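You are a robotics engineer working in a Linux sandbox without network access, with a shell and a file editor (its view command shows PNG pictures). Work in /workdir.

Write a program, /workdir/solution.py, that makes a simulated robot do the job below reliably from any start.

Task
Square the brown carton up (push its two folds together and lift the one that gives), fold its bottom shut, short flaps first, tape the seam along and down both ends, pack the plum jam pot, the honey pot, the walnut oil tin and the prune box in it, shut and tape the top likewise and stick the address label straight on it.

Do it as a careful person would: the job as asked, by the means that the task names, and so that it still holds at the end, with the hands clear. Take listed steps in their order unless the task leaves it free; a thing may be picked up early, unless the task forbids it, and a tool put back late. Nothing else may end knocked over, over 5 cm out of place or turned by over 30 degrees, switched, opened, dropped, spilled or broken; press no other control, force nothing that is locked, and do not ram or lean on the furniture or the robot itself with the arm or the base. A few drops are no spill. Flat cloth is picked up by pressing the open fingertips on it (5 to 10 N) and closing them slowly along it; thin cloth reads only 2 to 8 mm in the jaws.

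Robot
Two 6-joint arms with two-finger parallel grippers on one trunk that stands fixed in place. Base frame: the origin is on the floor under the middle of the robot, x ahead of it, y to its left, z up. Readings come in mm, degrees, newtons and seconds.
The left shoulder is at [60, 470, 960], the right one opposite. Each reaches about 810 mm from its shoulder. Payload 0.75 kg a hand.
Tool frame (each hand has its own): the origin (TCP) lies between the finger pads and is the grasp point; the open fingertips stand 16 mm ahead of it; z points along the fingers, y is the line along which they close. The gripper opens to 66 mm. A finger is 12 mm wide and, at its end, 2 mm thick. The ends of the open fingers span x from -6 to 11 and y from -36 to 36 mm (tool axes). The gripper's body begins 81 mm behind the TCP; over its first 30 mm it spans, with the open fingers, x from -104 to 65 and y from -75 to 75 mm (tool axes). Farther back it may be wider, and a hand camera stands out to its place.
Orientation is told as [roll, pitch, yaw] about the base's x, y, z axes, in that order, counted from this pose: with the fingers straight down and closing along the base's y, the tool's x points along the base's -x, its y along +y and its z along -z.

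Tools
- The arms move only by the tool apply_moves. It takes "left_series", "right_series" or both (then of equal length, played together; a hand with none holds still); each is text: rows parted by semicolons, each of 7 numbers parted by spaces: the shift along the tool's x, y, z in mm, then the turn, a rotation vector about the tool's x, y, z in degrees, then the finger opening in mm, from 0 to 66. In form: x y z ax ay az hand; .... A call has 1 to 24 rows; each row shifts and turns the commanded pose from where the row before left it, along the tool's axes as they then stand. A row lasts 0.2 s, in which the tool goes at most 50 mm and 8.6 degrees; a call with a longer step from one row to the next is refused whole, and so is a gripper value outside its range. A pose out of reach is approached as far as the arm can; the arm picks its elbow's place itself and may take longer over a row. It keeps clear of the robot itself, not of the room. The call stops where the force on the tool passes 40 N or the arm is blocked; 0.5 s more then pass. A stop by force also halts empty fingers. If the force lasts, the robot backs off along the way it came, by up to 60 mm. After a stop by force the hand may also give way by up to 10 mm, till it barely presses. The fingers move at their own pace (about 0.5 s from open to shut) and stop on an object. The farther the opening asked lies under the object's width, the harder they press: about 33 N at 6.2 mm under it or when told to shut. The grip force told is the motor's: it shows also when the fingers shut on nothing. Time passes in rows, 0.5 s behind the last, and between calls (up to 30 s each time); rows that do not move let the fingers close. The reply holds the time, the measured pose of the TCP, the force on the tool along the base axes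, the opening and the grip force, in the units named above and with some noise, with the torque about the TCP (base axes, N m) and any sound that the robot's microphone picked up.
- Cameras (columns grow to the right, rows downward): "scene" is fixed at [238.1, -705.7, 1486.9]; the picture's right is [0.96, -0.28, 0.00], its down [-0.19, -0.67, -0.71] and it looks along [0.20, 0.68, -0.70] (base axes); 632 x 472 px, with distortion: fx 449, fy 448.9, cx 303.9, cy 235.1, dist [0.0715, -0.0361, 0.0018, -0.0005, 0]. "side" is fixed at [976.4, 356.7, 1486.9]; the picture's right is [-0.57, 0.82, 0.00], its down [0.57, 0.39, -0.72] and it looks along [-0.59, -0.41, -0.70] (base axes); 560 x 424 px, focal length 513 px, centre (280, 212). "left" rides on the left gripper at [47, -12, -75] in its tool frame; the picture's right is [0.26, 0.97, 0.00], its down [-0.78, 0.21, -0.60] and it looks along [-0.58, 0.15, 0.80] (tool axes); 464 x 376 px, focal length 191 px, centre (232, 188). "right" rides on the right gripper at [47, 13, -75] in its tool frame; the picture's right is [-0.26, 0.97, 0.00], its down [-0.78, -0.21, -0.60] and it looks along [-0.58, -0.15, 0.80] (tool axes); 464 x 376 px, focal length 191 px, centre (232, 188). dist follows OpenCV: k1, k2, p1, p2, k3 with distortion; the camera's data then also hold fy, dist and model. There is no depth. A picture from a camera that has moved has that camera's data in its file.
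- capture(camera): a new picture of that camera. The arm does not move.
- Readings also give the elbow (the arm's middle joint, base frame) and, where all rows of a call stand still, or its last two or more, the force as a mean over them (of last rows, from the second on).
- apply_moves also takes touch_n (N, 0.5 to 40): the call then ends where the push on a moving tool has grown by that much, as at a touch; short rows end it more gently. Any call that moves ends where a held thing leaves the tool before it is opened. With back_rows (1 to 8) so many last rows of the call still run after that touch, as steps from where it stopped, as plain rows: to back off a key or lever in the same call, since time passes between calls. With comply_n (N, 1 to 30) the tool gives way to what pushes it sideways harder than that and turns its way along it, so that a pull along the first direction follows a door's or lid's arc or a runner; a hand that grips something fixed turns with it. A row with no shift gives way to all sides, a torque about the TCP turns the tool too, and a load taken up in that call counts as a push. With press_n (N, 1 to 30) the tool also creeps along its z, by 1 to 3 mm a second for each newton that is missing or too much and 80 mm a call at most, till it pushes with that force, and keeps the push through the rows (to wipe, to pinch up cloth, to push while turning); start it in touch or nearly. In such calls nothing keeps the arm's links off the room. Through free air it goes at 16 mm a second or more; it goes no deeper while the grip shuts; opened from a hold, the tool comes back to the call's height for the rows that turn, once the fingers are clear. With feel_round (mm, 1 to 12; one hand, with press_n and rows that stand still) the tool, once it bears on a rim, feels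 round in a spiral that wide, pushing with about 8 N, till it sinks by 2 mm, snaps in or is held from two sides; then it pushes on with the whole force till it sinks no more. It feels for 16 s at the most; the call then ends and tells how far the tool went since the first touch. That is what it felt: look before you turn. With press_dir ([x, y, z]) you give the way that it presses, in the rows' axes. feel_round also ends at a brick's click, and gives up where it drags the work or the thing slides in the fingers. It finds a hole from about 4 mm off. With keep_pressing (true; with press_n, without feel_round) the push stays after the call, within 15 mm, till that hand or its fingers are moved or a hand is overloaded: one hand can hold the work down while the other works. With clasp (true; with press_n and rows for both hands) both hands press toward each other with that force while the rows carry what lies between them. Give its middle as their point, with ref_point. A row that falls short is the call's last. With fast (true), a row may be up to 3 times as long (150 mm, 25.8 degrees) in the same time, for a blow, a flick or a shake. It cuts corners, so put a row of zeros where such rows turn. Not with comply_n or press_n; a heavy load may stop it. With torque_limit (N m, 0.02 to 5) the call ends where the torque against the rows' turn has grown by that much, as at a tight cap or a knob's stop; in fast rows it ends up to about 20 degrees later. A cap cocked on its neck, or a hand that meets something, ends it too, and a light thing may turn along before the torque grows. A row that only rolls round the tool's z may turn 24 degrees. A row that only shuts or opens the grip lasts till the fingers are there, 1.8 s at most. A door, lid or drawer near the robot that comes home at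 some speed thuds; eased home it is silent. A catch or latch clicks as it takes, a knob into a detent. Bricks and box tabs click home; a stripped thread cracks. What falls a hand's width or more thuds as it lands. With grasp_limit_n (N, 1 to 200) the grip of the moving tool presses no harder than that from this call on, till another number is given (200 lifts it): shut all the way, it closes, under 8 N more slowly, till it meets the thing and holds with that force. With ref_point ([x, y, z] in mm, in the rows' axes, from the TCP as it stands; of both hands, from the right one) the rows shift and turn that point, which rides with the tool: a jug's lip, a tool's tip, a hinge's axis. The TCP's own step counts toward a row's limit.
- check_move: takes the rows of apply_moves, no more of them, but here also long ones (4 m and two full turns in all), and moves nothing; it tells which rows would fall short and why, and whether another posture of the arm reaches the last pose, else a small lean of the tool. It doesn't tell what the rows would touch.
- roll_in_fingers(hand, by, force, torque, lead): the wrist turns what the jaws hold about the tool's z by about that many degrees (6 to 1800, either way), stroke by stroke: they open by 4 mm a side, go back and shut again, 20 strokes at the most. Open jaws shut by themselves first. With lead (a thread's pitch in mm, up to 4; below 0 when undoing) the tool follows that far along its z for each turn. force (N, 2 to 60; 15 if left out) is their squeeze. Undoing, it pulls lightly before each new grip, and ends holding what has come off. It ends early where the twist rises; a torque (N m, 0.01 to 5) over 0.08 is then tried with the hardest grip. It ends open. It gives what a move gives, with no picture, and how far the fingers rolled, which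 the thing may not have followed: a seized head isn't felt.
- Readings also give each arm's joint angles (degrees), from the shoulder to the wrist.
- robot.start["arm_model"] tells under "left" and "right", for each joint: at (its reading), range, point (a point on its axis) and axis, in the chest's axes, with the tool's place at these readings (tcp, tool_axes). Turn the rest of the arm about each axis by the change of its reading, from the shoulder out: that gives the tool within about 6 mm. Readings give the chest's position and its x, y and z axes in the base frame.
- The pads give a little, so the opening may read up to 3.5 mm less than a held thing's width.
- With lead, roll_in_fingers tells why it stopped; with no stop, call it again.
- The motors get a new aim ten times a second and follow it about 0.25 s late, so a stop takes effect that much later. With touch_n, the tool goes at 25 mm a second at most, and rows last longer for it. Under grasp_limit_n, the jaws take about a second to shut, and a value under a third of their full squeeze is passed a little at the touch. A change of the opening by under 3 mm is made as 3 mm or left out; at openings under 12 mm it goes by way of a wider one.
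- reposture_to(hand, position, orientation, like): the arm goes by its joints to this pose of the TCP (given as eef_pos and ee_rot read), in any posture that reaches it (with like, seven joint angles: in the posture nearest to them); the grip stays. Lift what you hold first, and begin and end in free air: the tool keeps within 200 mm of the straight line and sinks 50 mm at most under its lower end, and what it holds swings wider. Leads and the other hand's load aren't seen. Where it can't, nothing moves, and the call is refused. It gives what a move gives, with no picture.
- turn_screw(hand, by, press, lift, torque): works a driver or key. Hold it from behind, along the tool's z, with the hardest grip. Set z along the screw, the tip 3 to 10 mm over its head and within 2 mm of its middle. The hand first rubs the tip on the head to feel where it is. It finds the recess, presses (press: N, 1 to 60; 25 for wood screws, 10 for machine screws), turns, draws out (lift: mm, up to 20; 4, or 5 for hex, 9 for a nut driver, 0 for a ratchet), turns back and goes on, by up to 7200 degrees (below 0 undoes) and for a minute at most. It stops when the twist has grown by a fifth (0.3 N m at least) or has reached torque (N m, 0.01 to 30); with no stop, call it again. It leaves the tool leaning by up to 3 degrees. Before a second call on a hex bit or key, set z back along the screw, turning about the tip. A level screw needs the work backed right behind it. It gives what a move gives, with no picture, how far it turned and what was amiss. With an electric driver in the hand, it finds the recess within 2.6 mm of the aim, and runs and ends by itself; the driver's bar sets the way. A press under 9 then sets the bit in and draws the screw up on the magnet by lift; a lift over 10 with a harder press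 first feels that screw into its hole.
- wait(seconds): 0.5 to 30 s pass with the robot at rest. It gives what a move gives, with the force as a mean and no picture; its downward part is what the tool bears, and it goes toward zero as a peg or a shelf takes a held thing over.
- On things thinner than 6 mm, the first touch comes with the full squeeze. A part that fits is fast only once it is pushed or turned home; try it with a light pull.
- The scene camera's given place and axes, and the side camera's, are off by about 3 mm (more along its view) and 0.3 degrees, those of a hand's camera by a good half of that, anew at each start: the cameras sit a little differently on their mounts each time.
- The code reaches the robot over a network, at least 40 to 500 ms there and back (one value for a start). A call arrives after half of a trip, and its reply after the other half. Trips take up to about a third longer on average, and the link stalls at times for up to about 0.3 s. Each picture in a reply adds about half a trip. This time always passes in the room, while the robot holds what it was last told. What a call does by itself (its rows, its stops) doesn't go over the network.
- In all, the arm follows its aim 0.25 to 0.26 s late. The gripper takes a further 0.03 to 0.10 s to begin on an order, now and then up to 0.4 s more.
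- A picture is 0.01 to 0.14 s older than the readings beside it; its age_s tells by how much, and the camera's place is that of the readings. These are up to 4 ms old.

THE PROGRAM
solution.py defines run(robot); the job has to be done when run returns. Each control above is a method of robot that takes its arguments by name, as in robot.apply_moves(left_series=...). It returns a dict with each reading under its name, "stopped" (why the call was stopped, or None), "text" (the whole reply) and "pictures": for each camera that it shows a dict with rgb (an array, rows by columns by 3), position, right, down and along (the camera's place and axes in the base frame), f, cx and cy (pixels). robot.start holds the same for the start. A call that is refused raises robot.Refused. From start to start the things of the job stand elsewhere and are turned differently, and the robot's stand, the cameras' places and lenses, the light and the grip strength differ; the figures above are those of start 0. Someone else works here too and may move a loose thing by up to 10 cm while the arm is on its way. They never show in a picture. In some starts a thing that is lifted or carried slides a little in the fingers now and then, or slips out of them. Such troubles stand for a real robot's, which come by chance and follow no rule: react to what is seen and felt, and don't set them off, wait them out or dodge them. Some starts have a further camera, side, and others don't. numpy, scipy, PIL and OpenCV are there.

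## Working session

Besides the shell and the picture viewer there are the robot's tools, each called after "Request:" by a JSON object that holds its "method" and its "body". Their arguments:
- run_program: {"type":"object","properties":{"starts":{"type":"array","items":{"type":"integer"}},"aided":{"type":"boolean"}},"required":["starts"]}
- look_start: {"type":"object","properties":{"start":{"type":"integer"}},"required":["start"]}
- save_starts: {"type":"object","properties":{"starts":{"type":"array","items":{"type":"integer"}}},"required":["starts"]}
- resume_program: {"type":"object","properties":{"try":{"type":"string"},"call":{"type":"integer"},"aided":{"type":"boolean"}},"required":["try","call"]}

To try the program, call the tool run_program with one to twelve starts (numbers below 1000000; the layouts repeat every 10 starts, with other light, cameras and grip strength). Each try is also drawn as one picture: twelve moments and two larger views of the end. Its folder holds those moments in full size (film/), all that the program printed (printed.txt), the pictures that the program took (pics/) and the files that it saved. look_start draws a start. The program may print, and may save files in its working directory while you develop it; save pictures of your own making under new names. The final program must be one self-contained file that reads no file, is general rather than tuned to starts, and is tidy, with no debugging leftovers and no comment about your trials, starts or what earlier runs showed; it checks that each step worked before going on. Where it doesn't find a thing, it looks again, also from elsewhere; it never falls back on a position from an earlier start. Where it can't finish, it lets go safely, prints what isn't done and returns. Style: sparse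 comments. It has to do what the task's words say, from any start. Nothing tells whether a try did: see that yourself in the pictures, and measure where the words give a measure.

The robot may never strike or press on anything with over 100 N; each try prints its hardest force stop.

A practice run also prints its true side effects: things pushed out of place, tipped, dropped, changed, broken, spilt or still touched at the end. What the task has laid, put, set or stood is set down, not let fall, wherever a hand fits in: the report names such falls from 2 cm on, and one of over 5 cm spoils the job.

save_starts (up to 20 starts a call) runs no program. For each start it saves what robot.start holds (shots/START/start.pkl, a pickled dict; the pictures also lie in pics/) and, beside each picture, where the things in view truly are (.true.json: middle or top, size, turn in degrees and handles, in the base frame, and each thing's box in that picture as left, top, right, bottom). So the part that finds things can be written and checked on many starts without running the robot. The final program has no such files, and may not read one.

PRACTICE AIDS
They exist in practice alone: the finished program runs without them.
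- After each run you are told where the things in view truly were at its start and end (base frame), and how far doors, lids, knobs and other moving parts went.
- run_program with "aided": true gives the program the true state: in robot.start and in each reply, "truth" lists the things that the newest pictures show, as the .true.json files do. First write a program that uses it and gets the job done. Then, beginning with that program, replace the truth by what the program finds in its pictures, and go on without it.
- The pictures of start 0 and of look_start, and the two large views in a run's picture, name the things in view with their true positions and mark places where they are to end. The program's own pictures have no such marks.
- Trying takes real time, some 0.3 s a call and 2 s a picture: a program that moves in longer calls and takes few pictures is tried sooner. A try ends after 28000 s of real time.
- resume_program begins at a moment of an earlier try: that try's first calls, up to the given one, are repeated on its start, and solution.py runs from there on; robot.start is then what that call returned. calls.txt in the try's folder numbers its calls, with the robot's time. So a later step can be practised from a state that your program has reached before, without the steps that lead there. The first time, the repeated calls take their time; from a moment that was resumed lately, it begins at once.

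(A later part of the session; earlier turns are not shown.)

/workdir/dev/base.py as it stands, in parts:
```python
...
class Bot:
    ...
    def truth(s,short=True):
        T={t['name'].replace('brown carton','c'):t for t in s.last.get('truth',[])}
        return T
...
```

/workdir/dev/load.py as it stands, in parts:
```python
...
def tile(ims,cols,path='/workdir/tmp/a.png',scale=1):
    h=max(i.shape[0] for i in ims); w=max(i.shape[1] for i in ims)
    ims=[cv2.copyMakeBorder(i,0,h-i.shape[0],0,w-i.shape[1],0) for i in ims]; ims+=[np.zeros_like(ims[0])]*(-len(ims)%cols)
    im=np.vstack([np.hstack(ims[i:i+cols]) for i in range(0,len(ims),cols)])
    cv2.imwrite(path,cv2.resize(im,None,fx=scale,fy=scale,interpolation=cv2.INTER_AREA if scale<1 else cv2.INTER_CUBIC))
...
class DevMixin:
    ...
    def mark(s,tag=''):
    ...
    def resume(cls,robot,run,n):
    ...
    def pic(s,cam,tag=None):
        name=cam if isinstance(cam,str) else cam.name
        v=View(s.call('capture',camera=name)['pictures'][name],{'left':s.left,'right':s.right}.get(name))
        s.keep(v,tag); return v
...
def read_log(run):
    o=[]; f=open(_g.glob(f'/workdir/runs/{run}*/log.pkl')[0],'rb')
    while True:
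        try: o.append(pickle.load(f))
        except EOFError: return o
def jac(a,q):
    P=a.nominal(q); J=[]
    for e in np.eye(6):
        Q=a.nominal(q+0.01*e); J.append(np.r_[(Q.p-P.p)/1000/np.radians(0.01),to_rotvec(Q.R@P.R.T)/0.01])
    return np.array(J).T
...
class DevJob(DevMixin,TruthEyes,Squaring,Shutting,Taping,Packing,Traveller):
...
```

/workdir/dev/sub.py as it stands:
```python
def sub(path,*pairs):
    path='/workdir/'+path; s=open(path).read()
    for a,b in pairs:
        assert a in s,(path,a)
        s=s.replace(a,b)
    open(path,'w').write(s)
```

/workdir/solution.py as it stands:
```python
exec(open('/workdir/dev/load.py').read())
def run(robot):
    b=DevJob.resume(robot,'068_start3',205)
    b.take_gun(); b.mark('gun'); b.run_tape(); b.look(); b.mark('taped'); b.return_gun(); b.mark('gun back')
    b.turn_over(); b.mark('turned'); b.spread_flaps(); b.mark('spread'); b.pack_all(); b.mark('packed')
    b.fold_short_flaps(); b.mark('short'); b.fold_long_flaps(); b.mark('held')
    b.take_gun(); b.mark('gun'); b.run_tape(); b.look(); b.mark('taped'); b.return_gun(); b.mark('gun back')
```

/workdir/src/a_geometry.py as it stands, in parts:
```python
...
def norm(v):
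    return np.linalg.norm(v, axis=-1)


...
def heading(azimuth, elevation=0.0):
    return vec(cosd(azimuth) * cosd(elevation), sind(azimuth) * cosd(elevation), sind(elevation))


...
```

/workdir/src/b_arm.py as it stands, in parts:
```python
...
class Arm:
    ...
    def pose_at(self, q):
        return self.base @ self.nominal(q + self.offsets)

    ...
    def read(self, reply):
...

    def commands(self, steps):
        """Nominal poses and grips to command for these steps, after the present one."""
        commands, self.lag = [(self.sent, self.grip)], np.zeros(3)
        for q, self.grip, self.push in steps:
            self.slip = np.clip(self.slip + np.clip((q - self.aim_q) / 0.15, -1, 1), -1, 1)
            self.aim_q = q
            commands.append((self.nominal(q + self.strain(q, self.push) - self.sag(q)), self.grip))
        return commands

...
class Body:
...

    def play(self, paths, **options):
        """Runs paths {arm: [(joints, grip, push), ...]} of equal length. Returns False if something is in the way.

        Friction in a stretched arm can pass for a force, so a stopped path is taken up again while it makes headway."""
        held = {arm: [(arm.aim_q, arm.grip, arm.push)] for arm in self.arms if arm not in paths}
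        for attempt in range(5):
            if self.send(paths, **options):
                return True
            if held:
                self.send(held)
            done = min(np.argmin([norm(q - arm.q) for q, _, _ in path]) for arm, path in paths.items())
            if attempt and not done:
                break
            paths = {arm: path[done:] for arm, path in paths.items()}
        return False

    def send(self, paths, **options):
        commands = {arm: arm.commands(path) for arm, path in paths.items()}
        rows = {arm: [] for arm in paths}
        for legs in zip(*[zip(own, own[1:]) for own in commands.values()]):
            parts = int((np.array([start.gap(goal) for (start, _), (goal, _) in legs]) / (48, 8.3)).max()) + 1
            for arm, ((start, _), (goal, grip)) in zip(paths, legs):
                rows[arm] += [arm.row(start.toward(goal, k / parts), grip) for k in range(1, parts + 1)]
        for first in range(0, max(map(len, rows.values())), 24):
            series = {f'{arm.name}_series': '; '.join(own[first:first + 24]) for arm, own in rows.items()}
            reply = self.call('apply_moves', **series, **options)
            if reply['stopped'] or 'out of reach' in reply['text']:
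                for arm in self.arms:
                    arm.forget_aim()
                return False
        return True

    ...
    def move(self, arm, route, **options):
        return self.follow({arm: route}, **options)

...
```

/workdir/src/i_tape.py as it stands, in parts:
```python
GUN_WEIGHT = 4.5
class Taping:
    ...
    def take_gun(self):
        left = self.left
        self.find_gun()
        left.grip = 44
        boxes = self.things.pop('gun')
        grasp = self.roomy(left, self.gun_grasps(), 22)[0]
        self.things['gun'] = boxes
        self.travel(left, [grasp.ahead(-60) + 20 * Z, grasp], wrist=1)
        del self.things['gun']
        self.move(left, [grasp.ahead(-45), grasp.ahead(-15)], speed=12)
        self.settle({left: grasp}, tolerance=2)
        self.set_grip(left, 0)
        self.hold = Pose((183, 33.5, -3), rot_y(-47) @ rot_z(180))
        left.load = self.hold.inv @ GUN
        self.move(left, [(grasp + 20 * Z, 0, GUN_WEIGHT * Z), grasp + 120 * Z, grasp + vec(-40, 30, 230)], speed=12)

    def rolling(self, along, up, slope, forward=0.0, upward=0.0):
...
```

```bash
cd /workdir && python - <<'E'
exec(open('/workdir/dev/sub.py').read())
s=open('src/b_arm.py').read()
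a=s.index('    def play(self'); b=s.index('    def send(self')
s=s[:a]+'''    def play(self, paths, **options):
        """Runs paths {arm: [(joints, grip, push), ...]} of equal length. Returns False if something is in the way.

        Friction in a stretched arm can pass for a force, so a stopped path is taken up again while it makes headway."""
        held = {arm: [(arm.aim_q, arm.grip, arm.push)] for arm in self.arms if arm not in paths}
        for attempt in range(5):
            if self.send({arm: arm.stairs(path) if attempt and held else path for arm, path in paths.items()}, **options):
                return True
            if held:
                self.send(held)
            done = min(np.argmin([norm(q - arm.q) for q, _, _ in path]) for arm, path in paths.items())
            if attempt and not done:
                break
            paths = {arm: path[done:] for arm, path in paths.items()}
        return False

'''+s[b:]
s=s.replace('''    def commands(self, steps):''','''    def stairs(self, path):
        """The path with shoulder and elbow moving in turn where their friction would add up."""
        steps, last = [], self.aim_q
        for goal, *rest in path:
            change = goal - last
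            if change[1] * change[2] < 0 and min(last[2], goal[2]) < 62:
                parts = int(abs(change[2]) / 2) + 1
                ease = np.sign(change) * vec(0, 0.15, 0.15, 0, 0, 0)
                first, second = np.eye(6)[[1, 2] if change[1] < 0 else [2, 1]]
                for q in np.linspace(last, goal, parts + 1)[1:]:
                    steps += [(q - second * (change / parts + ease), *rest)] * 2 + [(q - first * ease, *rest)] * 2
            else:
                steps.append((goal, *rest))
            last = goal
        return steps

    def commands(self, steps):''')
open('src/b_arm.py','w').write(s)
sub('src/i_tape.py',('''        self.move(left, [(grasp + 20 * Z, 0, GUN_WEIGHT * Z), grasp + 120 * Z, grasp + vec(-40, 30, 230)], speed=12)
''','''        self.move(left, (left.aim + 10 * Z, 0, GUN_WEIGHT * Z))
        self.play({left: [(left.aim_q - vec(0, k, k / 15, 0, 0, 0), 0, left.push) for k in np.arange(1, 27)]})
'''))
E
python dev/dry.py 3 | tail -7
```

```text
run_tape            35    53   71   35   30   51    8   17   52   77 <<
return_gun           9    47  116    4   62   65   18  276    0   77 <<
pack                74    47   89    5   52   30   74  113   77   77 <<
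take_gun            10    51   65    8   20   12   41   76    0   77 <<
run_tape            35    56   65   30   20   38   10   18   43   77 <<
return_gun           8    47  119    4   58   65   21  256    0   77 <<
dry ok 310 calls
```

Request:
{"method": "resume_program", "body": {"try": "068_start3", "call": 205, "aided": true}}

```text
start 3: the program crashed; ended at 300 s after 19 calls; force stops 4, the hardest at 40 N; side effects: pk carton back bottom is still touched; pk carton front bottom is still touched; pk gun is still touched; pk gun does not stay where it was left; picture: runs/071_start3/film.png
truly, at the start (base frame, mm): brown carton middle [473.0, 35.0, 742.0], turned -90.0 degrees; plum jam pot middle [407.0, 255.0, 771.0], turned -152.0 degrees; brown carton inside top [428.0, 35.0, 818.0], turned -90.0 degrees; honey pot middle [384.0, 364.0, 771.0], turned 133.0 degrees; walnut oil tin middle [505.0, 248.0, 770.0], turned 145.0 degrees; prune box middle [498.0, 345.0, 760.0], turned 54.0 degrees; address label middle [410.0, -340.0, 815.0], turned -90.0 degrees; brown carton back bottom flap middle [384.0, -115.0, 751.0], turned to 0.0 degrees (shut 90.0, open 0.0); brown carton left bottom flap middle [388.0, 70.0, 748.0], turned to 0.0 degrees (shut 90.0, open 0.0); brown carton right bottom flap middle [388.0, -150.0, 744.0], turned to -0.0 degrees (shut 90.0, open 0.0); brown carton front bottom flap middle [384.0, 35.0, 742.0], turned to 0.0 degrees (shut 90.0, open 0.0); brown carton left wall middle [473.0, 70.0, 748.0], turned to 2.0 degrees (shut 90.0, open 0.0); brown carton back wall middle [473.0, -115.0, 751.0], turned to 178.0 degrees (shut 90.0, open 0.0); brown carton right wall middle [473.0, -150.0, 744.0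], turned to 2.0 degrees (shut 90.0, open 0.0); brown carton left top flap middle [558.0, 70.0, 748.0], turned to 0.0 degrees (shut 90.0, open 0.0); red tape gun middle [677.0, 211.0, 769.0], turned -90.0 degrees
truly, at the end (base frame, mm): brown carton middle [324.0, 97.0, 866.0], turned -134.0 degrees; plum jam pot middle [407.0, 255.0, 771.0], turned -152.0 degrees; brown carton inside top [379.0, 43.0, 911.0], turned -134.0 degrees; honey pot middle [384.0, 364.0, 771.0], turned 133.0 degrees; walnut oil tin middle [505.0, 248.0, 770.0], turned 145.0 degrees; prune box middle [498.0, 345.0, 760.0], turned 54.0 degrees; address label middle [410.0, -340.0, 815.0], turned -90.0 degrees; brown carton back bottom flap middle [403.0, 12.0, 917.0], turned to 90.3 degrees (shut 90.0, open 0.0); red tape gun middle [683.0, 228.0, 805.0], turned -93.0 degrees; brown carton front bottom flap middle [352.0, 70.0, 917.0], turned to 90.3 degrees (shut 90.0, open 0.0); brown carton back wall middle [430.0, -15.0, 866.0], turned to 92.6 degrees (shut 90.0, open 0.0); brown carton right bottom flap middle [327.0, -13.0, 913.0], turned to 90.0 degrees (shut 90.0, open 0.0); brown carton back top flap middle [429.0, -14.0, 778.0], turned to 1.9 degrees (shut 90.0, open 0.0); brown carton right wall middle [299.0, -39.0, 866.0], turned to 87.4 degrees (shut 90.0, open 0.0); brown carton right top flap middle [300.0, -39.0, 781.0], turned to 0.6 degrees (shut 90.0, open 0.0); checked napkin middle [554.0, 655.0, 744.0], its own corners [[523.0, 707.0, 741.0], [403.0, 478.0, 749.0], [592.0, 722.0, 741.0], [720.0, 801.0, 741.0]], 65% lying open
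truly, parts that move: brown carton back bottom flap turns from 90 (shut) to 0 (open) degrees: 0 at the start, 0 to 90.3 on the way, 90.3 at the end; brown carton left bottom flap turns from 90 (shut) to 0 (open) degrees: 0 at the start, 0 to 0 on the way, 0 at the end; brown carton right bottom flap turns from 90 (shut) to 0 (open) degrees: -0 at the start, -0 to 90 on the way, 90 at the end; brown carton front bottom flap turns from 90 (shut) to 0 (open) degrees: 0 at the start, 0 to 90.3 on the way, 90.3 at the end; brown carton left wall turns from 90 (shut) to 0 (open) degrees: 2 at the start, 2 to 2 on the way, 2 at the end; brown carton back wall turns from 90 (shut) to 0 (open) degrees: 178 at the start, 92.6 to 178 on the way, 92.6 at the end; brown carton right wall turns from 90 (shut) to 0 (open) degrees: 2 at the start, 2 to 87.4 on the way, 87.4 at the end; brown carton left top flap turns from 90 (shut) to 0 (open) degrees: 0 at the start, 0 to 0 on the way, 0 at the end
   gun [626.5  71.  769. ] 90.0
   roomy take_gun [0, 1, 2, 4] walnut oil tin 35
  >> 217 stopped in row 7 (left hand): the force on the tool passed its limit a []
  >> 219 stopped in row 5 (left hand): the force on the tool passed its limit a []
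MARK gun 220
  >> 221 stopped in row 3 (left hand): the force on the tool passed its limit a []
  >> 223 stopped in row 4 (left hand): the force on the tool passed its limit a []
Traceback (most recent call last):
  File "solution.py", line 4, in run
    b.take_gun(); b.mark('gun'); b.run_tape(); b.look(); b.mark('taped'); b.return_gun(); b.mark('gun back')
                                 ~~~~~~~~~~^^
  File "/workdir/src/i_tape.py", line 37, in run_tape
    self.travel(left, [self.rolling(*station)[0] for station in
    ~~~~~~~~~~~^^^^^^^^^^^^^^^^^^^^^^^^^^^^^^^^^^^^^^^^^^^^^^^^
  File "/workdir/src/e_travel.py", line 92, in travel
    raise Failure(f'the {arm.name} arm was stopped on its way')
<run_path>.Failure: the left arm was stopped on its way
```

```bash
cd /workdir && python - <<'E'
exec(open('/workdir/dev/load.py').read())
b=DevJob.resume(None,'068_start3',205); L=b.left
for n,t,st,arms in read_log('071')[7:]: print(n,round(t),st,arms[0][0],L.pose_at(arms[0][0]).p,'aim',arms[0][1],arms[0][2],arms[0][3]*10,arms[0][4],arms[1][2])
E
tail -12 runs/071_start3/calls.txt | cut -c1-250; cat runs/071_start3/printed.txt | head; ls runs/071_start3/film; grep -n "play\|take_gun" src/i_tape.py
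```

```text
214 287 False [11.4 62.7 50.8 39.8 53.9 71.1] [661.  253.  769.9] aim [11.6 62.1 51.4 40.  53.5 70.8] [-15.6   3.4   3.1] [-0.9 -3.1  2.5] 43.9 [ 0.4  0.2 18.8]
215 288 False [11.4 62.5 50.9 40.4 53.7 71.6] [662.1 251.9 772.7] aim [11.6 62.1 51.4 40.  53.5 70.8] [-1.7  0.6  3. ] [0.5 2.  0.6] 22.8 [ 1.1  0.6 18.4]
216 289 False [11.5 61.4 51.8 39.7 53.9 71.9] [660.  252.2 778.2] aim [11.6 61.  51.6 39.6 54.1 71.6] [ 23.8  -6.  -13.9] [ 0.4 -1.5  2.4] 22.8 [ 1.1  0.7 17.8]
217 291 True [11.5 58.8 50.8 39.1 54.7 71.6] [669.  250.6 812.1] aim [11.6 35.  49.9 39.6 54.1 71.6] [0.1 0.3 0.1] [1.  1.9 0.3] 21.8 [1.2 0.7 2.1]
218 292 False [11.5 58.9 50.9 39.1 54.6 71.5] [668.6 250.8 810.4] aim [11.5 58.8 50.8 39.1 54.7 71.6] [0.7 1.  0. ] [ 1.3  2.5 -0.4] 21.8 [-6.4 -6.8 17.1]
219 294 True [11.5 58.8 51.2 39.7 54.2 71.5] [669.1 250.1 810.9] aim [11.6 35.  49.9 39.6 54.1 71.6] [-2.1  0.3 -0.1] [1.3 0.3 1.1] 21.8 [0.9 0.6 2.6]
220 294 False [11.5 58.8 51.3 39.7 54.2 71.5] [668.6 250.2 810.3] aim [11.5 58.8 51.2 39.7 54.2 71.5] [-2.4  1.   0.2] [ 1.4 -0.1  1.3] 21.8 [ 5.6  6.4 19.9]
221 297 True [11.1 57.7 52.3 35.3 53.7 70.3] [669.2 264.6 809.4] aim [ -1.1  13.2  62.7 -38.8  47.5  45.5] [-3.   0.1 -0.3] [ 4.5 -1.8  0.9] 21.8 [0.2 1.3 1.9]
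222 298 False [11.3 57.9 52.3 35.4 53.7 70.4] [668.  262.3 807.3] aim [11.1 57.7 52.3 35.3 53.7 70.3] [-6.8  1.4 -0.4] [ 4.7 -2.6  1.1] 21.8 [-4.8 -5.6 16.8]
223 299 True [10.9 57.9 52.2 32.2 53.5 69.7] [669.9 273.8 803.2] aim [ -1.1  13.4  62.7 -38.8  47.5  45.5] [-1.7  0.5 -1.2] [ 4.4 -3.   0.8] 21.8 [1.  0.6 2.9]
224 300 False [11.  57.9 52.2 32.5 53.5 69.7] [669.6 272.  803.6] aim [10.9 57.9 52.2 32.2 53.5 69.7] [-0.4  0.1  0. ] [ 4.6 -0.3  0. ] 21.8 [ 7.   6.2 19.5]
213 286.2 s apply_moves
214 287.2 s apply_moves
215 288.4 s apply_moves
216 289.4 s apply_moves
217 291.2 s apply_moves
218 292.2 s apply_moves
219 293.8 s apply_moves
220 294.5 s apply_moves
221 297.2 s apply_moves
222 298.1 s apply_moves
223 299.4 s apply_moves
224 300.3 s apply_moves
   gun [626.5  71.  769. ] 90.0
   roomy take_gun [0, 1, 2, 4] walnut oil tin 35
  >> 217 stopped in row 7 (left hand): the force on the tool passed its limit a []
  >> 219 stopped in row 5 (left hand): the force on the tool passed its limit a []
MARK gun 220
  >> 221 stopped in row 3 (left hand): the force on the tool passed its limit a []
  >> 223 stopped in row 4 (left hand): the force on the tool passed its limit a []
Traceback (most recent call last):
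00_271s.png
01_271s.png
02_285s.png
03_285s.png
04_285s.png
05_285s.png
06_300s.png
07_300s.png
08_300s.png
09_300s.png
10_300s.png
11_300s.png
9:    def take_gun(self):
24:        self.play({left: [(left.aim_q - vec(0, k, k / 15, 0, 0, 0), 0, left.push) for k in np.arange(1, 27)]})
```

View /workdir/runs/071_start3/film.png

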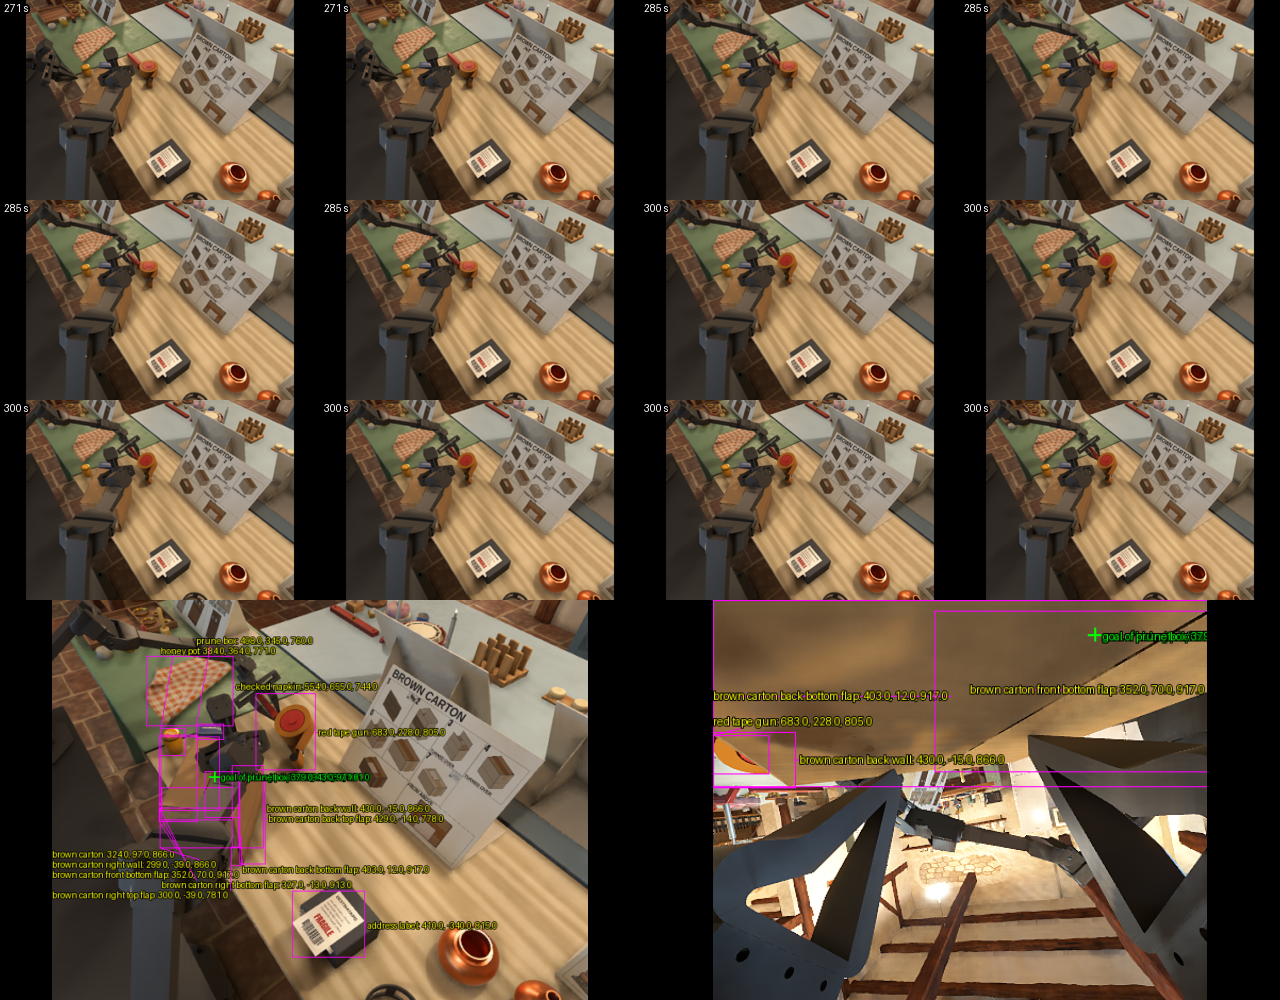

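```bash
cd /workdir && python - <<'E'
exec(open('/workdir/dev/load.py').read())
b=DevJob.resume(None,'068_start3',205); L=b.left
np.set_printoptions(precision=2)
for r,sl in (('071',slice(3,None)),('069',slice(1,None)),('038',slice(3,14))):
  for n,t,st,arms in read_log(r)[sl]:
    q,aim,f,m,w=arms[0]; print(r,n,st,q[1:3],'e',(aim-q).round(1),'F',norm(f).round(),'tau',-jac(L,q).T@np.r_[f,m])
E
```

```text
071 210 False [47.2 63.2] e [-3.2  3.3 -1.3 -1.2  3.1  5.4] F 16.0 tau [-1.81 -0.56 -3.42  0.27 -2.54 -0.06]
071 211 False [50.9 62.1] e [ 0.1 -0.4 -0.2  0.2 -0.1  0.2] F 12.0 tau [-1.25  0.14 -2.3   0.11 -1.95 -0.06]
071 212 False [59.8 55.3] e [ 0.1 -0.3 -0.3  0.3 -0.2  0.4] F 17.0 tau [-1.82 -0.06 -3.12  0.32 -3.19  0.06]
071 213 False [62.6 52. ] e [ 0.2 -0.4 -0.1  0.  -0.2  0.3] F 18.0 tau [-1.53 -0.68 -3.56  0.27 -3.34 -0.05]
071 214 False [62.7 50.8] e [ 0.2 -0.6  0.6  0.2 -0.4 -0.3] F 16.0 tau [-1.24 -0.86 -3.12  0.27 -2.48 -0.04]
071 215 False [62.5 50.9] e [ 0.2 -0.4  0.5 -0.4 -0.2 -0.8] F 3.0 tau [ 0.04  1.33  0.3  -0.2  -0.37 -0.15]
071 216 False [61.4 51.8] e [ 0.1 -0.4 -0.2 -0.1  0.2 -0.3] F 28.0 tau [ 2.06 -3.98  2.32  0.15  4.42 -0.1 ]
071 217 True [58.8 50.8] e [  0.1 -23.8  -0.9   0.5  -0.6  -0. ] F 0.0 tau [ 0.23 -0.14 -0.16  0.08 -0.1  -0.11]
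071 218 False [58.9 50.9] e [ 0.  -0.1 -0.1  0.   0.1  0.1] F 1.0 tau [ 0.72 -0.2  -0.14  0.21 -0.05 -0.08]
071 219 True [58.8 51.2] e [  0.1 -23.8  -1.3  -0.1  -0.1   0.1] F 2.0 tau [-0.19 -0.45 -0.64  0.15 -0.35 -0.07]
071 220 False [58.8 51.3] e [ 0.   0.  -0.1  0.   0.   0. ] F 3.0 tau [ 0.18 -0.29 -0.61  0.22 -0.33 -0.07]
071 221 True [57.7 52.3] e [-12.2 -44.5  10.4 -74.1  -6.2 -24.8] F 3.0 tau [-0.49 -0.56 -0.8   0.47 -0.37  0.13]
071 222 False [57.9 52.3] e [-0.2 -0.2  0.  -0.1  0.  -0.1] F 7.0 tau [-0.51 -1.19 -1.83  0.71 -1.    0.15]
071 223 True [57.9 52.2] e [-12.  -44.5  10.5 -71.   -6.  -24.2] F 2.0 tau [ 0.04 -0.83 -0.68  0.6  -0.05  0.18]
071 224 False [57.9 52.2] e [-0.1  0.   0.  -0.3  0.   0. ] F 0.0 tau [-0.02 -0.13 -0.17  0.44 -0.04  0.12]
069 208 False [50.7 62.3] e [ 0.3 -0.2 -0.4 -0.5 -0.1  0.5] F 11.0 tau [-0.95 -0.12 -2.43  0.17  2.24 -0.05]
069 209 False [59.8 55.1] e [ 0.2 -0.3 -0.1  0.1  0.2  0.2] F 17.0 tau [-1.09  0.21 -2.99  0.2   3.   -0.05]
069 210 False [62.5 52. ] e [ 0.2 -0.3 -0.1  0.1  0.3  0.1] F 18.0 tau [-1.49 -0.21 -3.21  0.14  3.17 -0.06]
069 211 False [62.5 51.7] e [ 0.3 -0.3 -0.4  0.  -0.   0.3] F 12.0 tau [-0.73 -0.16 -2.11  0.06  1.95 -0.08]
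069 212 False [62.6 51.2] e [ 0.2 -0.4 -0.2  0.2 -0.  -0.1] F 14.0 tau [-0.7  -1.63 -3.1   0.41  1.94 -0.05]
069 213 False [62.5 51.2] e [ 0.2 -0.3 -0.2 -0.1 -0.  -0.6] F 1.0 tau [ 0.12  0.2   0.13 -0.08  0.24 -0.07]
069 214 False [35.9 57.4] e [ 0.2 -0.4 -0.1 -0.2  0.1  0.5] F 25.0 tau [ 2.29 -3.51  2.75  0.35 -4.6  -0.04]
038 275 False [63.1 51.4] e [-0.2 -1.2  0.7 -0.9 -0.   0.1] F 20.0 tau [-0.47  0.26 -3.37  0.31 -3.46 -0.08]
038 276 False [63.2 51.3] e [-0.3 -1.3  0.8 -0.9 -0.  -0. ] F 20.0 tau [-0.7   0.27 -3.24  0.26 -3.3  -0.1 ]
038 277 False [63.2 50.9] e [-0.7 -1.9  1.3 -0.2 -0.2 -0.4] F 7.0 tau [ 0.34 -3.05 -2.53  0.57 -0.7  -0.06]
038 278 False [62.5 50.5] e [-0.8 -1.5  1.3 -0.4 -0.1 -0.3] F 10.0 tau [ 0.67 -3.75 -0.81  0.56  1.24  0.03]
038 279 False [62.4 50.7] e [-1.  -1.4  1.4 -0.6 -0.2 -0.4] F 22.0 tau [ 2.31 -0.26  3.53  0.02  3.68  0.09]
038 281 False [61.9 51.2] e [-1.  -0.9  0.9 -1.   0.1 -0.8] F 17.0 tau [ 1.59 -0.04  2.78 -0.15  2.75 -0.07]
038 284 False [31.5 65.7] e [-1.  -1.  -0.1 -0.9  0.4  0.1] F 22.0 tau [ 1.83 -3.74  2.38  0.32  4.04 -0.03]
038 288 False [31.5 65.8] e [-1.  -1.  -0.2 -0.9  0.4  0.1] F 22.0 tau [ 1.88 -3.33  2.5   0.32  3.9  -0.02]
038 289 False [ 5.8 37.2] e [-0.   1.3 -3.1 -1.6  2.   1.9] F 5.0 tau [ 0.42 -4.33 -3.03  0.27 -1.42  0.06]
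038 290 False [18.3 61.7] e [-0.4 -0.  -0.1 -0.   0.8  0.1] F 1.0 tau [ 0.18  0.21  0.01 -0.04  0.05  0.  ]
038 291 False [33.3 53.2] e [-0.3 -0.3  0.5 -0.4  0.2  0.6] F 21.0 tau [ 2.15 -3.77 -6.17 -0.46 -4.48  0.13]
```

```bash
cd /workdir && cat > solution.py <<'E'
exec(open('/workdir/dev/load.py').read())
def run(robot):
    b=DevJob.resume(robot,'068_start3',205); L=b.left
    class Stop(Exception): pass
    sg=b.set_grip
    def grip(a,w,**k):
        sg(a,w,**k)
        if w==0: raise Stop
    b.set_grip=grip
    try: b.take_gun()
    except Stop: pass
    del b.set_grip
    b.mark('gripped')
    def step(*d,rest=1):
        ok=b.send({L:[(L.aim_q+vec(0,d[0],d[1],0,d[2],0),0,L.push)]*(1+rest)})
        r=heading(L.sign*L.q[0]); print(d,ok,L.q[[1,2,4]],'e',(L.aim_q-L.q)[[1,2,4]],'Fr %.0f Fz %.0f'%(L.force@r,L.force[2]),'z %.0f'%L.pose.p[2])
    L.push=4.5*Z
    for d in [(-1,0,0),(0,-.7,0),(0,.7,0),(0,0,.7),(0,0,-.7),(0,-.7,0),(-1,0,0),(-1,0,0),(-1,0,0),(-1,0,0),(-1,0,0),(-1,0,0),(-1,0,0),(0,0,.7),(0,0,-.7),(0,.7,0),(0,0,.7),(0,0,-.7),(.5,0,0),(0,-.7,0),(0,0,.7),(-2,0,0),(-4,0,0),(-4,0,0)]: step(*d)
E
python dev/dry.py 3 | tail -1
```

```text
dry ok 32 calls
```

Request:
{"method": "resume_program", "body": {"try": "068_start3", "call": 205, "aided": true}}

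```text
start 3: the program ran to its end; ended at 315 s after 36 calls; force stops 5, the hardest at 40 N; side effects: pk carton back bottom is still touched; pk carton front bottom is still touched; pk gun is still touched; picture: runs/072_start3/film.png
truly, at the start (base frame, mm): brown carton middle [473.0, 35.0, 742.0], turned -90.0 degrees; plum jam pot middle [407.0, 255.0, 771.0], turned -152.0 degrees; brown carton inside top [428.0, 35.0, 818.0], turned -90.0 degrees; honey pot middle [384.0, 364.0, 771.0], turned 133.0 degrees; walnut oil tin middle [505.0, 248.0, 770.0], turned 145.0 degrees; prune box middle [498.0, 345.0, 760.0], turned 54.0 degrees; address label middle [410.0, -340.0, 815.0], turned -90.0 degrees; brown carton back bottom flap middle [384.0, -115.0, 751.0], turned to 0.0 degrees (shut 90.0, open 0.0); brown carton left bottom flap middle [388.0, 70.0, 748.0], turned to 0.0 degrees (shut 90.0, open 0.0); brown carton right bottom flap middle [388.0, -150.0, 744.0], turned to -0.0 degrees (shut 90.0, open 0.0); brown carton front bottom flap middle [384.0, 35.0, 742.0], turned to 0.0 degrees (shut 90.0, open 0.0); brown carton left wall middle [473.0, 70.0, 748.0], turned to 2.0 degrees (shut 90.0, open 0.0); brown carton back wall middle [473.0, -115.0, 751.0], turned to 178.0 degrees (shut 90.0, open 0.0); brown carton right wall middle [473.0, -150.0, 744.0], turned to 2.0 degrees (shut 90.0, open 0.0); brown carton left top flap middle [558.0, 70.0, 748.0], turned to 0.0 degrees (shut 90.0, open 0.0); red tape gun middle [677.0, 211.0, 769.0], turned -90.0 degrees
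truly, at the end (base frame, mm): brown carton middle [325.0, 97.0, 866.0], turned -134.0 degrees; plum jam pot middle [407.0, 255.0, 771.0], turned -152.0 degrees; brown carton inside top [380.0, 43.0, 911.0], turned -134.0 degrees; honey pot middle [384.0, 364.0, 771.0], turned 133.0 degrees; walnut oil tin middle [505.0, 248.0, 770.0], turned 145.0 degrees; prune box middle [498.0, 345.0, 760.0], turned 54.0 degrees; address label middle [410.0, -340.0, 815.0], turned -90.0 degrees; red tape gun middle [686.0, 212.0, 802.0], turned -91.0 degrees; brown carton back bottom flap middle [404.0, 11.0, 926.0], turned to 75.8 degrees (shut 90.0, open 0.0); brown carton front bottom flap middle [351.0, 71.0, 925.0], turned to 78.1 degrees (shut 90.0, open 0.0); brown carton back wall middle [430.0, -15.0, 866.0], turned to 92.6 degrees (shut 90.0, open 0.0); brown carton right bottom flap middle [327.0, -13.0, 914.0], turned to 89.3 degrees (shut 90.0, open 0.0); brown carton right wall middle [299.0, -39.0, 866.0], turned to 87.4 degrees (shut 90.0, open 0.0); brown carton back top flap middle [429.0, -14.0, 778.0], turned to 1.8 degrees (shut 90.0, open 0.0); brown carton right top flap middle [300.0, -39.0, 781.0], turned to 0.6 degrees (shut 90.0, open 0.0); checked napkin middle [554.0, 655.0, 744.0], its own corners [[523.0, 707.0, 741.0], [403.0, 478.0, 749.0], [592.0, 722.0, 741.0], [720.0, 801.0, 741.0]], 65% lying open
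truly, parts that move: brown carton back bottom flap turns from 90 (shut) to 0 (open) degrees: 0 at the start, 0 to 90.3 on the way, 75.8 at the end; brown carton left bottom flap turns from 90 (shut) to 0 (open) degrees: 0 at the start, 0 to 0 on the way, 0 at the end; brown carton right bottom flap turns from 90 (shut) to 0 (open) degrees: -0 at the start, -0 to 90 on the way, 89.3 at the end; brown carton front bottom flap turns from 90 (shut) to 0 (open) degrees: 0 at the start, 0 to 90.3 on the way, 78.1 at the end; brown carton left wall turns from 90 (shut) to 0 (open) degrees: 2 at the start, 2 to 2 on the way, 2 at the end; brown carton back wall turns from 90 (shut) to 0 (open) degrees: 178 at the start, 92.6 to 178 on the way, 92.6 at the end; brown carton right wall turns from 90 (shut) to 0 (open) degrees: 2 at the start, 2 to 87.4 on the way, 87.4 at the end; brown carton left top flap turns from 90 (shut) to 0 (open) degrees: 0 at the start, 0 to 0 on the way, 0 at the end
   gun [626.5  71.  769. ] 90.0
   roomy take_gun [0, 1, 2, 4] walnut oil tin 35
MARK gripped 217
(-1, 0, 0) True [61.3 50.7 54.2] e [-0.6  0.4 -0.3] Fr 15 Fz -12 z 786
(0, -0.7, 0) True [61.2 50.4 54.1] e [-0.5  0.  -0.2] Fr 6 Fz -13 z 789
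(0, 0.7, 0) True [60.9 51.1 53.9] e [-0.2  0.  -0. ] Fr 28 Fz -11 z 789
(0, 0, 0.7) True [60.8 51.2 54. ] e [-0.1 -0.1  0.6] Fr 25 Fz -12 z 789
(0, 0, -0.7) True [60.8 51.1 54.1] e [-0.1  0.  -0.2] Fr 10 Fz -11 z 789
(0, -0.7, 0) True [60.8 51.  53.7] e [-0.1 -0.6  0.2] Fr 6 Fz -10 z 790
(-1, 0, 0) True [60.2 50.5 53.8] e [-0.5 -0.1  0.1] Fr 5 Fz -14 z 799
(-1, 0, 0) True [60.2 50.  54.1] e [-1.5  0.4 -0.2] Fr 28 Fz -18 z 802
  >> 226 stopped in row 2 (left hand): the force on the tool passed its limit a []
(-1, 0, 0) False [60.1 50.1 54. ] e [0. 0. 0.] Fr -3 Fz -0 z 803
(-1, 0, 0) True [60. 50. 54.] e [-0.9  0.1  0. ] Fr 15 Fz -17 z 804
(-1, 0, 0) True [60.  50.  54.1] e [-1.9  0.1 -0.1] Fr 24 Fz -23 z 803
  >> 229 stopped in row 2 (left hand): the force on the tool passed its limit a []
(-1, 0, 0) False [59.9 50.  54.3] e [0. 0. 0.] Fr -2 Fz -1 z 804
(-1, 0, 0) True [59.9 49.7 54.6] e [-1.   0.3 -0.3] Fr 12 Fz -17 z 805
(0, 0, 0.7) True [59.8 49.7 55. ] e [-0.9  0.3  0. ] Fr 25 Fz -16 z 806
  >> 232 stopped in row 2 (left hand): the force on the tool passed its limit a []
(0, 0, -0.7) False [59.7 49.7 54.3] e [0. 0. 0.] Fr -2 Fz -0 z 807
(0, 0.7, 0) True [59.7 50.3 54.4] e [ 0.   0.1 -0.1] Fr 22 Fz -5 z 804
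(0, 0, 0.7) True [59.6 50.4 55. ] e [0.1 0.  0. ] Fr 17 Fz -7 z 804
(0, 0, -0.7) True [59.6 50.4 54.9] e [ 0.1  0.  -0.6] Fr 7 Fz -4 z 804
(0.5, 0, 0) True [59.7 50.5 54.6] e [ 0.5 -0.1 -0.3] Fr -12 Fz 4 z 802
(0, -0.7, 0) True [60.1 49.6 54.7] e [ 0.1  0.1 -0.4] Fr -21 Fz 1 z 803
(0, 0, 0.7) True [60.1 49.4 55.1] e [ 0.1  0.3 -0.1] Fr -16 Fz 0 z 804
(-2, 0, 0) True [60.2 49.2 55.7] e [-2.   0.5 -0.7] Fr 10 Fz -15 z 803
  >> 240 stopped in row 3 (left hand): the force on the tool passed its limit a []
(-4, 0, 0) False [60.  49.2 55.8] e [0. 0. 0.] Fr -1 Fz -0 z 805
  >> 241 stopped in row 3 (left hand): the force on the tool passed its limit a []
(-4, 0, 0) False [60.  48.9 56.2] e [0. 0. 0.] Fr 1 Fz -0 z 806
```

```bash
cd /workdir && cat > solution.py <<'E'
exec(open('/workdir/dev/load.py').read())
def run(robot):
    b=DevJob.resume(robot,'072_start3',217); L=b.left
    L.push=4.5*Z
    b.pic('side'); b.pic('left')
    b.send({L:[(L.aim_q+vec(0,-k,0,0,0,0),0,L.push) for k in (1,2,3,3,3)]}); b.st(L)
    b.pic('side'); b.pic('left'); b.pic('scene'); print(b.truth.get('red tape gun'))
E
python dev/dry.py 3 | tail -1
```

```text
dry ok 1 calls
```

Request:
{"method": "resume_program", "body": {"try": "072_start3", "call": 217, "aided": true}}

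```text
start 3: the program ran to its end; ended at 292 s after 6 calls; force stops 1, the hardest at 40 N; side effects: pk carton back bottom is still touched; pk carton front bottom is still touched; pk gun is still touched; picture: runs/073_start3/film.png
truly, at the start (base frame, mm): brown carton middle [473.0, 35.0, 742.0], turned -90.0 degrees; plum jam pot middle [407.0, 255.0, 771.0], turned -152.0 degrees; brown carton inside top [428.0, 35.0, 818.0], turned -90.0 degrees; honey pot middle [384.0, 364.0, 771.0], turned 133.0 degrees; walnut oil tin middle [505.0, 248.0, 770.0], turned 145.0 degrees; prune box middle [498.0, 345.0, 760.0], turned 54.0 degrees; address label middle [410.0, -340.0, 815.0], turned -90.0 degrees; brown carton back bottom flap middle [384.0, -115.0, 751.0], turned to 0.0 degrees (shut 90.0, open 0.0); brown carton left bottom flap middle [388.0, 70.0, 748.0], turned to 0.0 degrees (shut 90.0, open 0.0); brown carton right bottom flap middle [388.0, -150.0, 744.0], turned to -0.0 degrees (shut 90.0, open 0.0); brown carton front bottom flap middle [384.0, 35.0, 742.0], turned to 0.0 degrees (shut 90.0, open 0.0); brown carton left wall middle [473.0, 70.0, 748.0], turned to 2.0 degrees (shut 90.0, open 0.0); brown carton back wall middle [473.0, -115.0, 751.0], turned to 178.0 degrees (shut 90.0, open 0.0); brown carton right wall middle [473.0, -150.0, 744.0], turned to 2.0 degrees (shut 90.0, open 0.0); brown carton left top flap middle [558.0, 70.0, 748.0], turned to 0.0 degrees (shut 90.0, open 0.0); red tape gun middle [677.0, 211.0, 769.0], turned -90.0 degrees
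truly, at the end (base frame, mm): brown carton middle [324.0, 97.0, 866.0], turned -134.0 degrees; plum jam pot middle [407.0, 255.0, 771.0], turned -152.0 degrees; brown carton inside top [379.0, 43.0, 911.0], turned -134.0 degrees; honey pot middle [384.0, 364.0, 771.0], turned 133.0 degrees; walnut oil tin middle [505.0, 248.0, 770.0], turned 145.0 degrees; prune box middle [498.0, 345.0, 760.0], turned 54.0 degrees; address label middle [410.0, -340.0, 815.0], turned -90.0 degrees; red tape gun middle [680.0, 209.0, 780.0], turned -92.0 degrees; brown carton back bottom flap middle [403.0, 12.0, 920.0], turned to 85.1 degrees (shut 90.0, open 0.0); brown carton front bottom flap middle [352.0, 70.0, 919.0], turned to 86.3 degrees (shut 90.0, open 0.0); brown carton back wall middle [430.0, -15.0, 866.0], turned to 92.6 degrees (shut 90.0, open 0.0); brown carton right bottom flap middle [327.0, -13.0, 913.0], turned to 89.6 degrees (shut 90.0, open 0.0); brown carton back top flap middle [429.0, -14.0, 778.0], turned to 1.8 degrees (shut 90.0, open 0.0); brown carton right wall middle [299.0, -39.0, 866.0], turned to 87.4 degrees (shut 90.0, open 0.0); brown carton right top flap middle [299.0, -39.0, 781.0], turned to 0.6 degrees (shut 90.0, open 0.0); checked napkin middle [554.0, 655.0, 744.0], its own corners [[523.0, 707.0, 741.0], [403.0, 478.0, 749.0], [592.0, 722.0, 741.0], [720.0, 801.0, 741.0]], 65% lying open
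truly, parts that move: brown carton back bottom flap turns from 90 (shut) to 0 (open) degrees: 0 at the start, 0 to 90.3 on the way, 85.1 at the end; brown carton left bottom flap turns from 90 (shut) to 0 (open) degrees: 0 at the start, 0 to 0 on the way, 0 at the end; brown carton right bottom flap turns from 90 (shut) to 0 (open) degrees: -0 at the start, -0 to 90 on the way, 89.6 at the end; brown carton front bottom flap turns from 90 (shut) to 0 (open) degrees: 0 at the start, 0 to 90.3 on the way, 86.3 at the end; brown carton left wall turns from 90 (shut) to 0 (open) degrees: 2 at the start, 2 to 2 on the way, 2 at the end; brown carton back wall turns from 90 (shut) to 0 (open) degrees: 178 at the start, 92.6 to 178 on the way, 92.6 at the end; brown carton right wall turns from 90 (shut) to 0 (open) degrees: 2 at the start, 2 to 87.4 on the way, 87.4 at the end; brown carton left top flap turns from 90 (shut) to 0 (open) degrees: 0 at the start, 0 to 0 on the way, 0 at the end
  >> 220 stopped in row 4 (left hand): the force on the tool passed its limit a []
   l [663.2 250.4 782.9] e [0. 0. 0.] de [0. 0. 0.] f [-8.2  1.4  0.4] w 22.8 q [12 62 51 40 54 72]
{'name': 'red tape gun', 'centre': [680.0, 209.0, 780.0], 'size': [307.0, 125.0, 58.0], 'yaw': -92.0, 'tilt': 13, 'foot_top_z': [739.0, 822.0], 'handles': [[667.0, 303.0, 777.0]]}
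```

```bash
cd /workdir && python - <<'E'
exec(open('/workdir/dev/load.py').read())
fs=sorted(_g.glob('runs/073_start3/pics/*.png')); print(fs)
tile([cv2.imread(f) for f in fs[-5:-1]],2,scale=1.4)
E
```

```text
['runs/073_start3/pics/257_side.png', 'runs/073_start3/pics/258_left.png', 'runs/073_start3/pics/260_side.png', 'runs/073_start3/pics/261_left.png', 'runs/073_start3/pics/262_scene.png']
```

View /workdir/tmp/a.png

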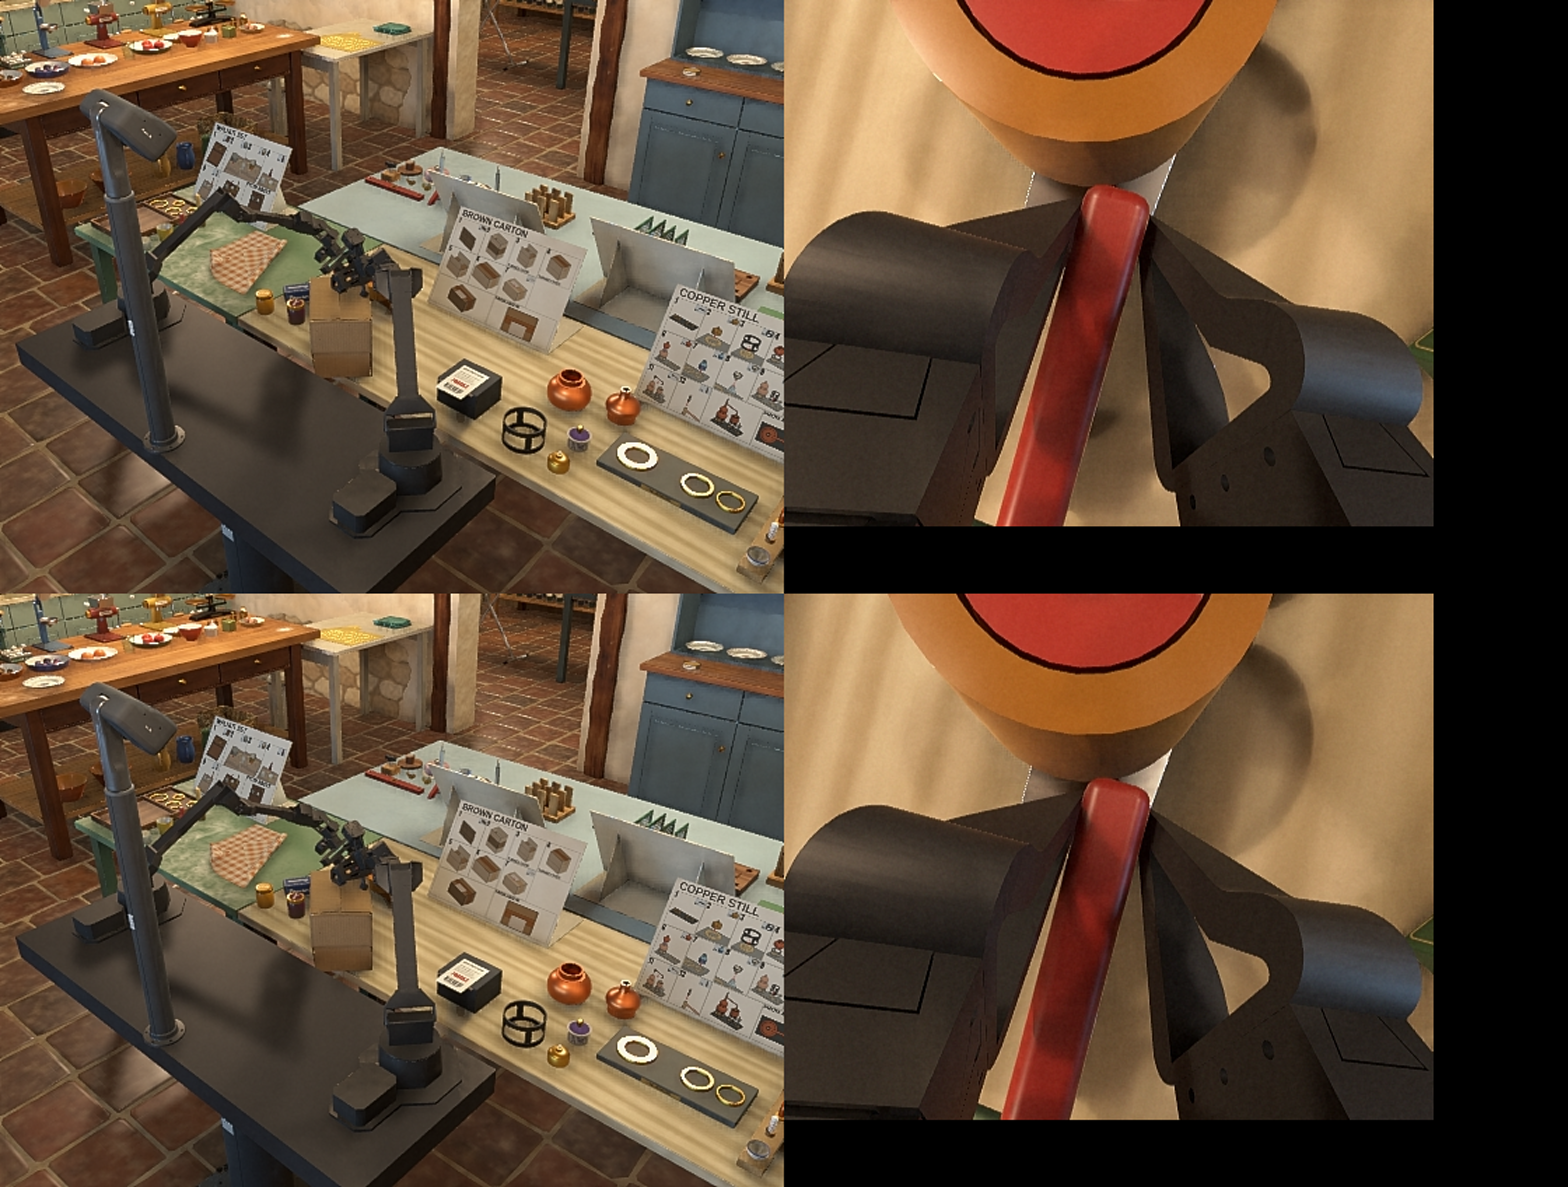

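```bash
cd /workdir && cat > solution.py <<'E'
exec(open('/workdir/dev/load.py').read())
def run(robot):
    b=DevJob.resume(robot,'072_start3',217); L=b.left
    def step(*d,rest=2,g=0):
        ok=b.send({L:[(L.aim_q+vec(0,d[0],d[1],0,d[2],0),g,L.push)]*(1+rest)})
        r=heading(L.sign*L.q[0]); print(d,ok,L.q[[1,2,4]],'e',(L.aim_q-L.q)[[1,2,4]],'Fr %.0f Fz %.0f'%(L.force@r,L.force[2]),'z %.0f'%L.pose.p[2])
    L.push=4.5*Z
    for d in [(-.7,-.4,-.4)]*8: step(*d)
    step(0,0,0,g=40,rest=4)
    for d in [(-.7,-.4,-.4)]*2: step(*d,g=40)
E
python dev/dry.py 3 | tail -1
```

```text
dry ok 11 calls
```

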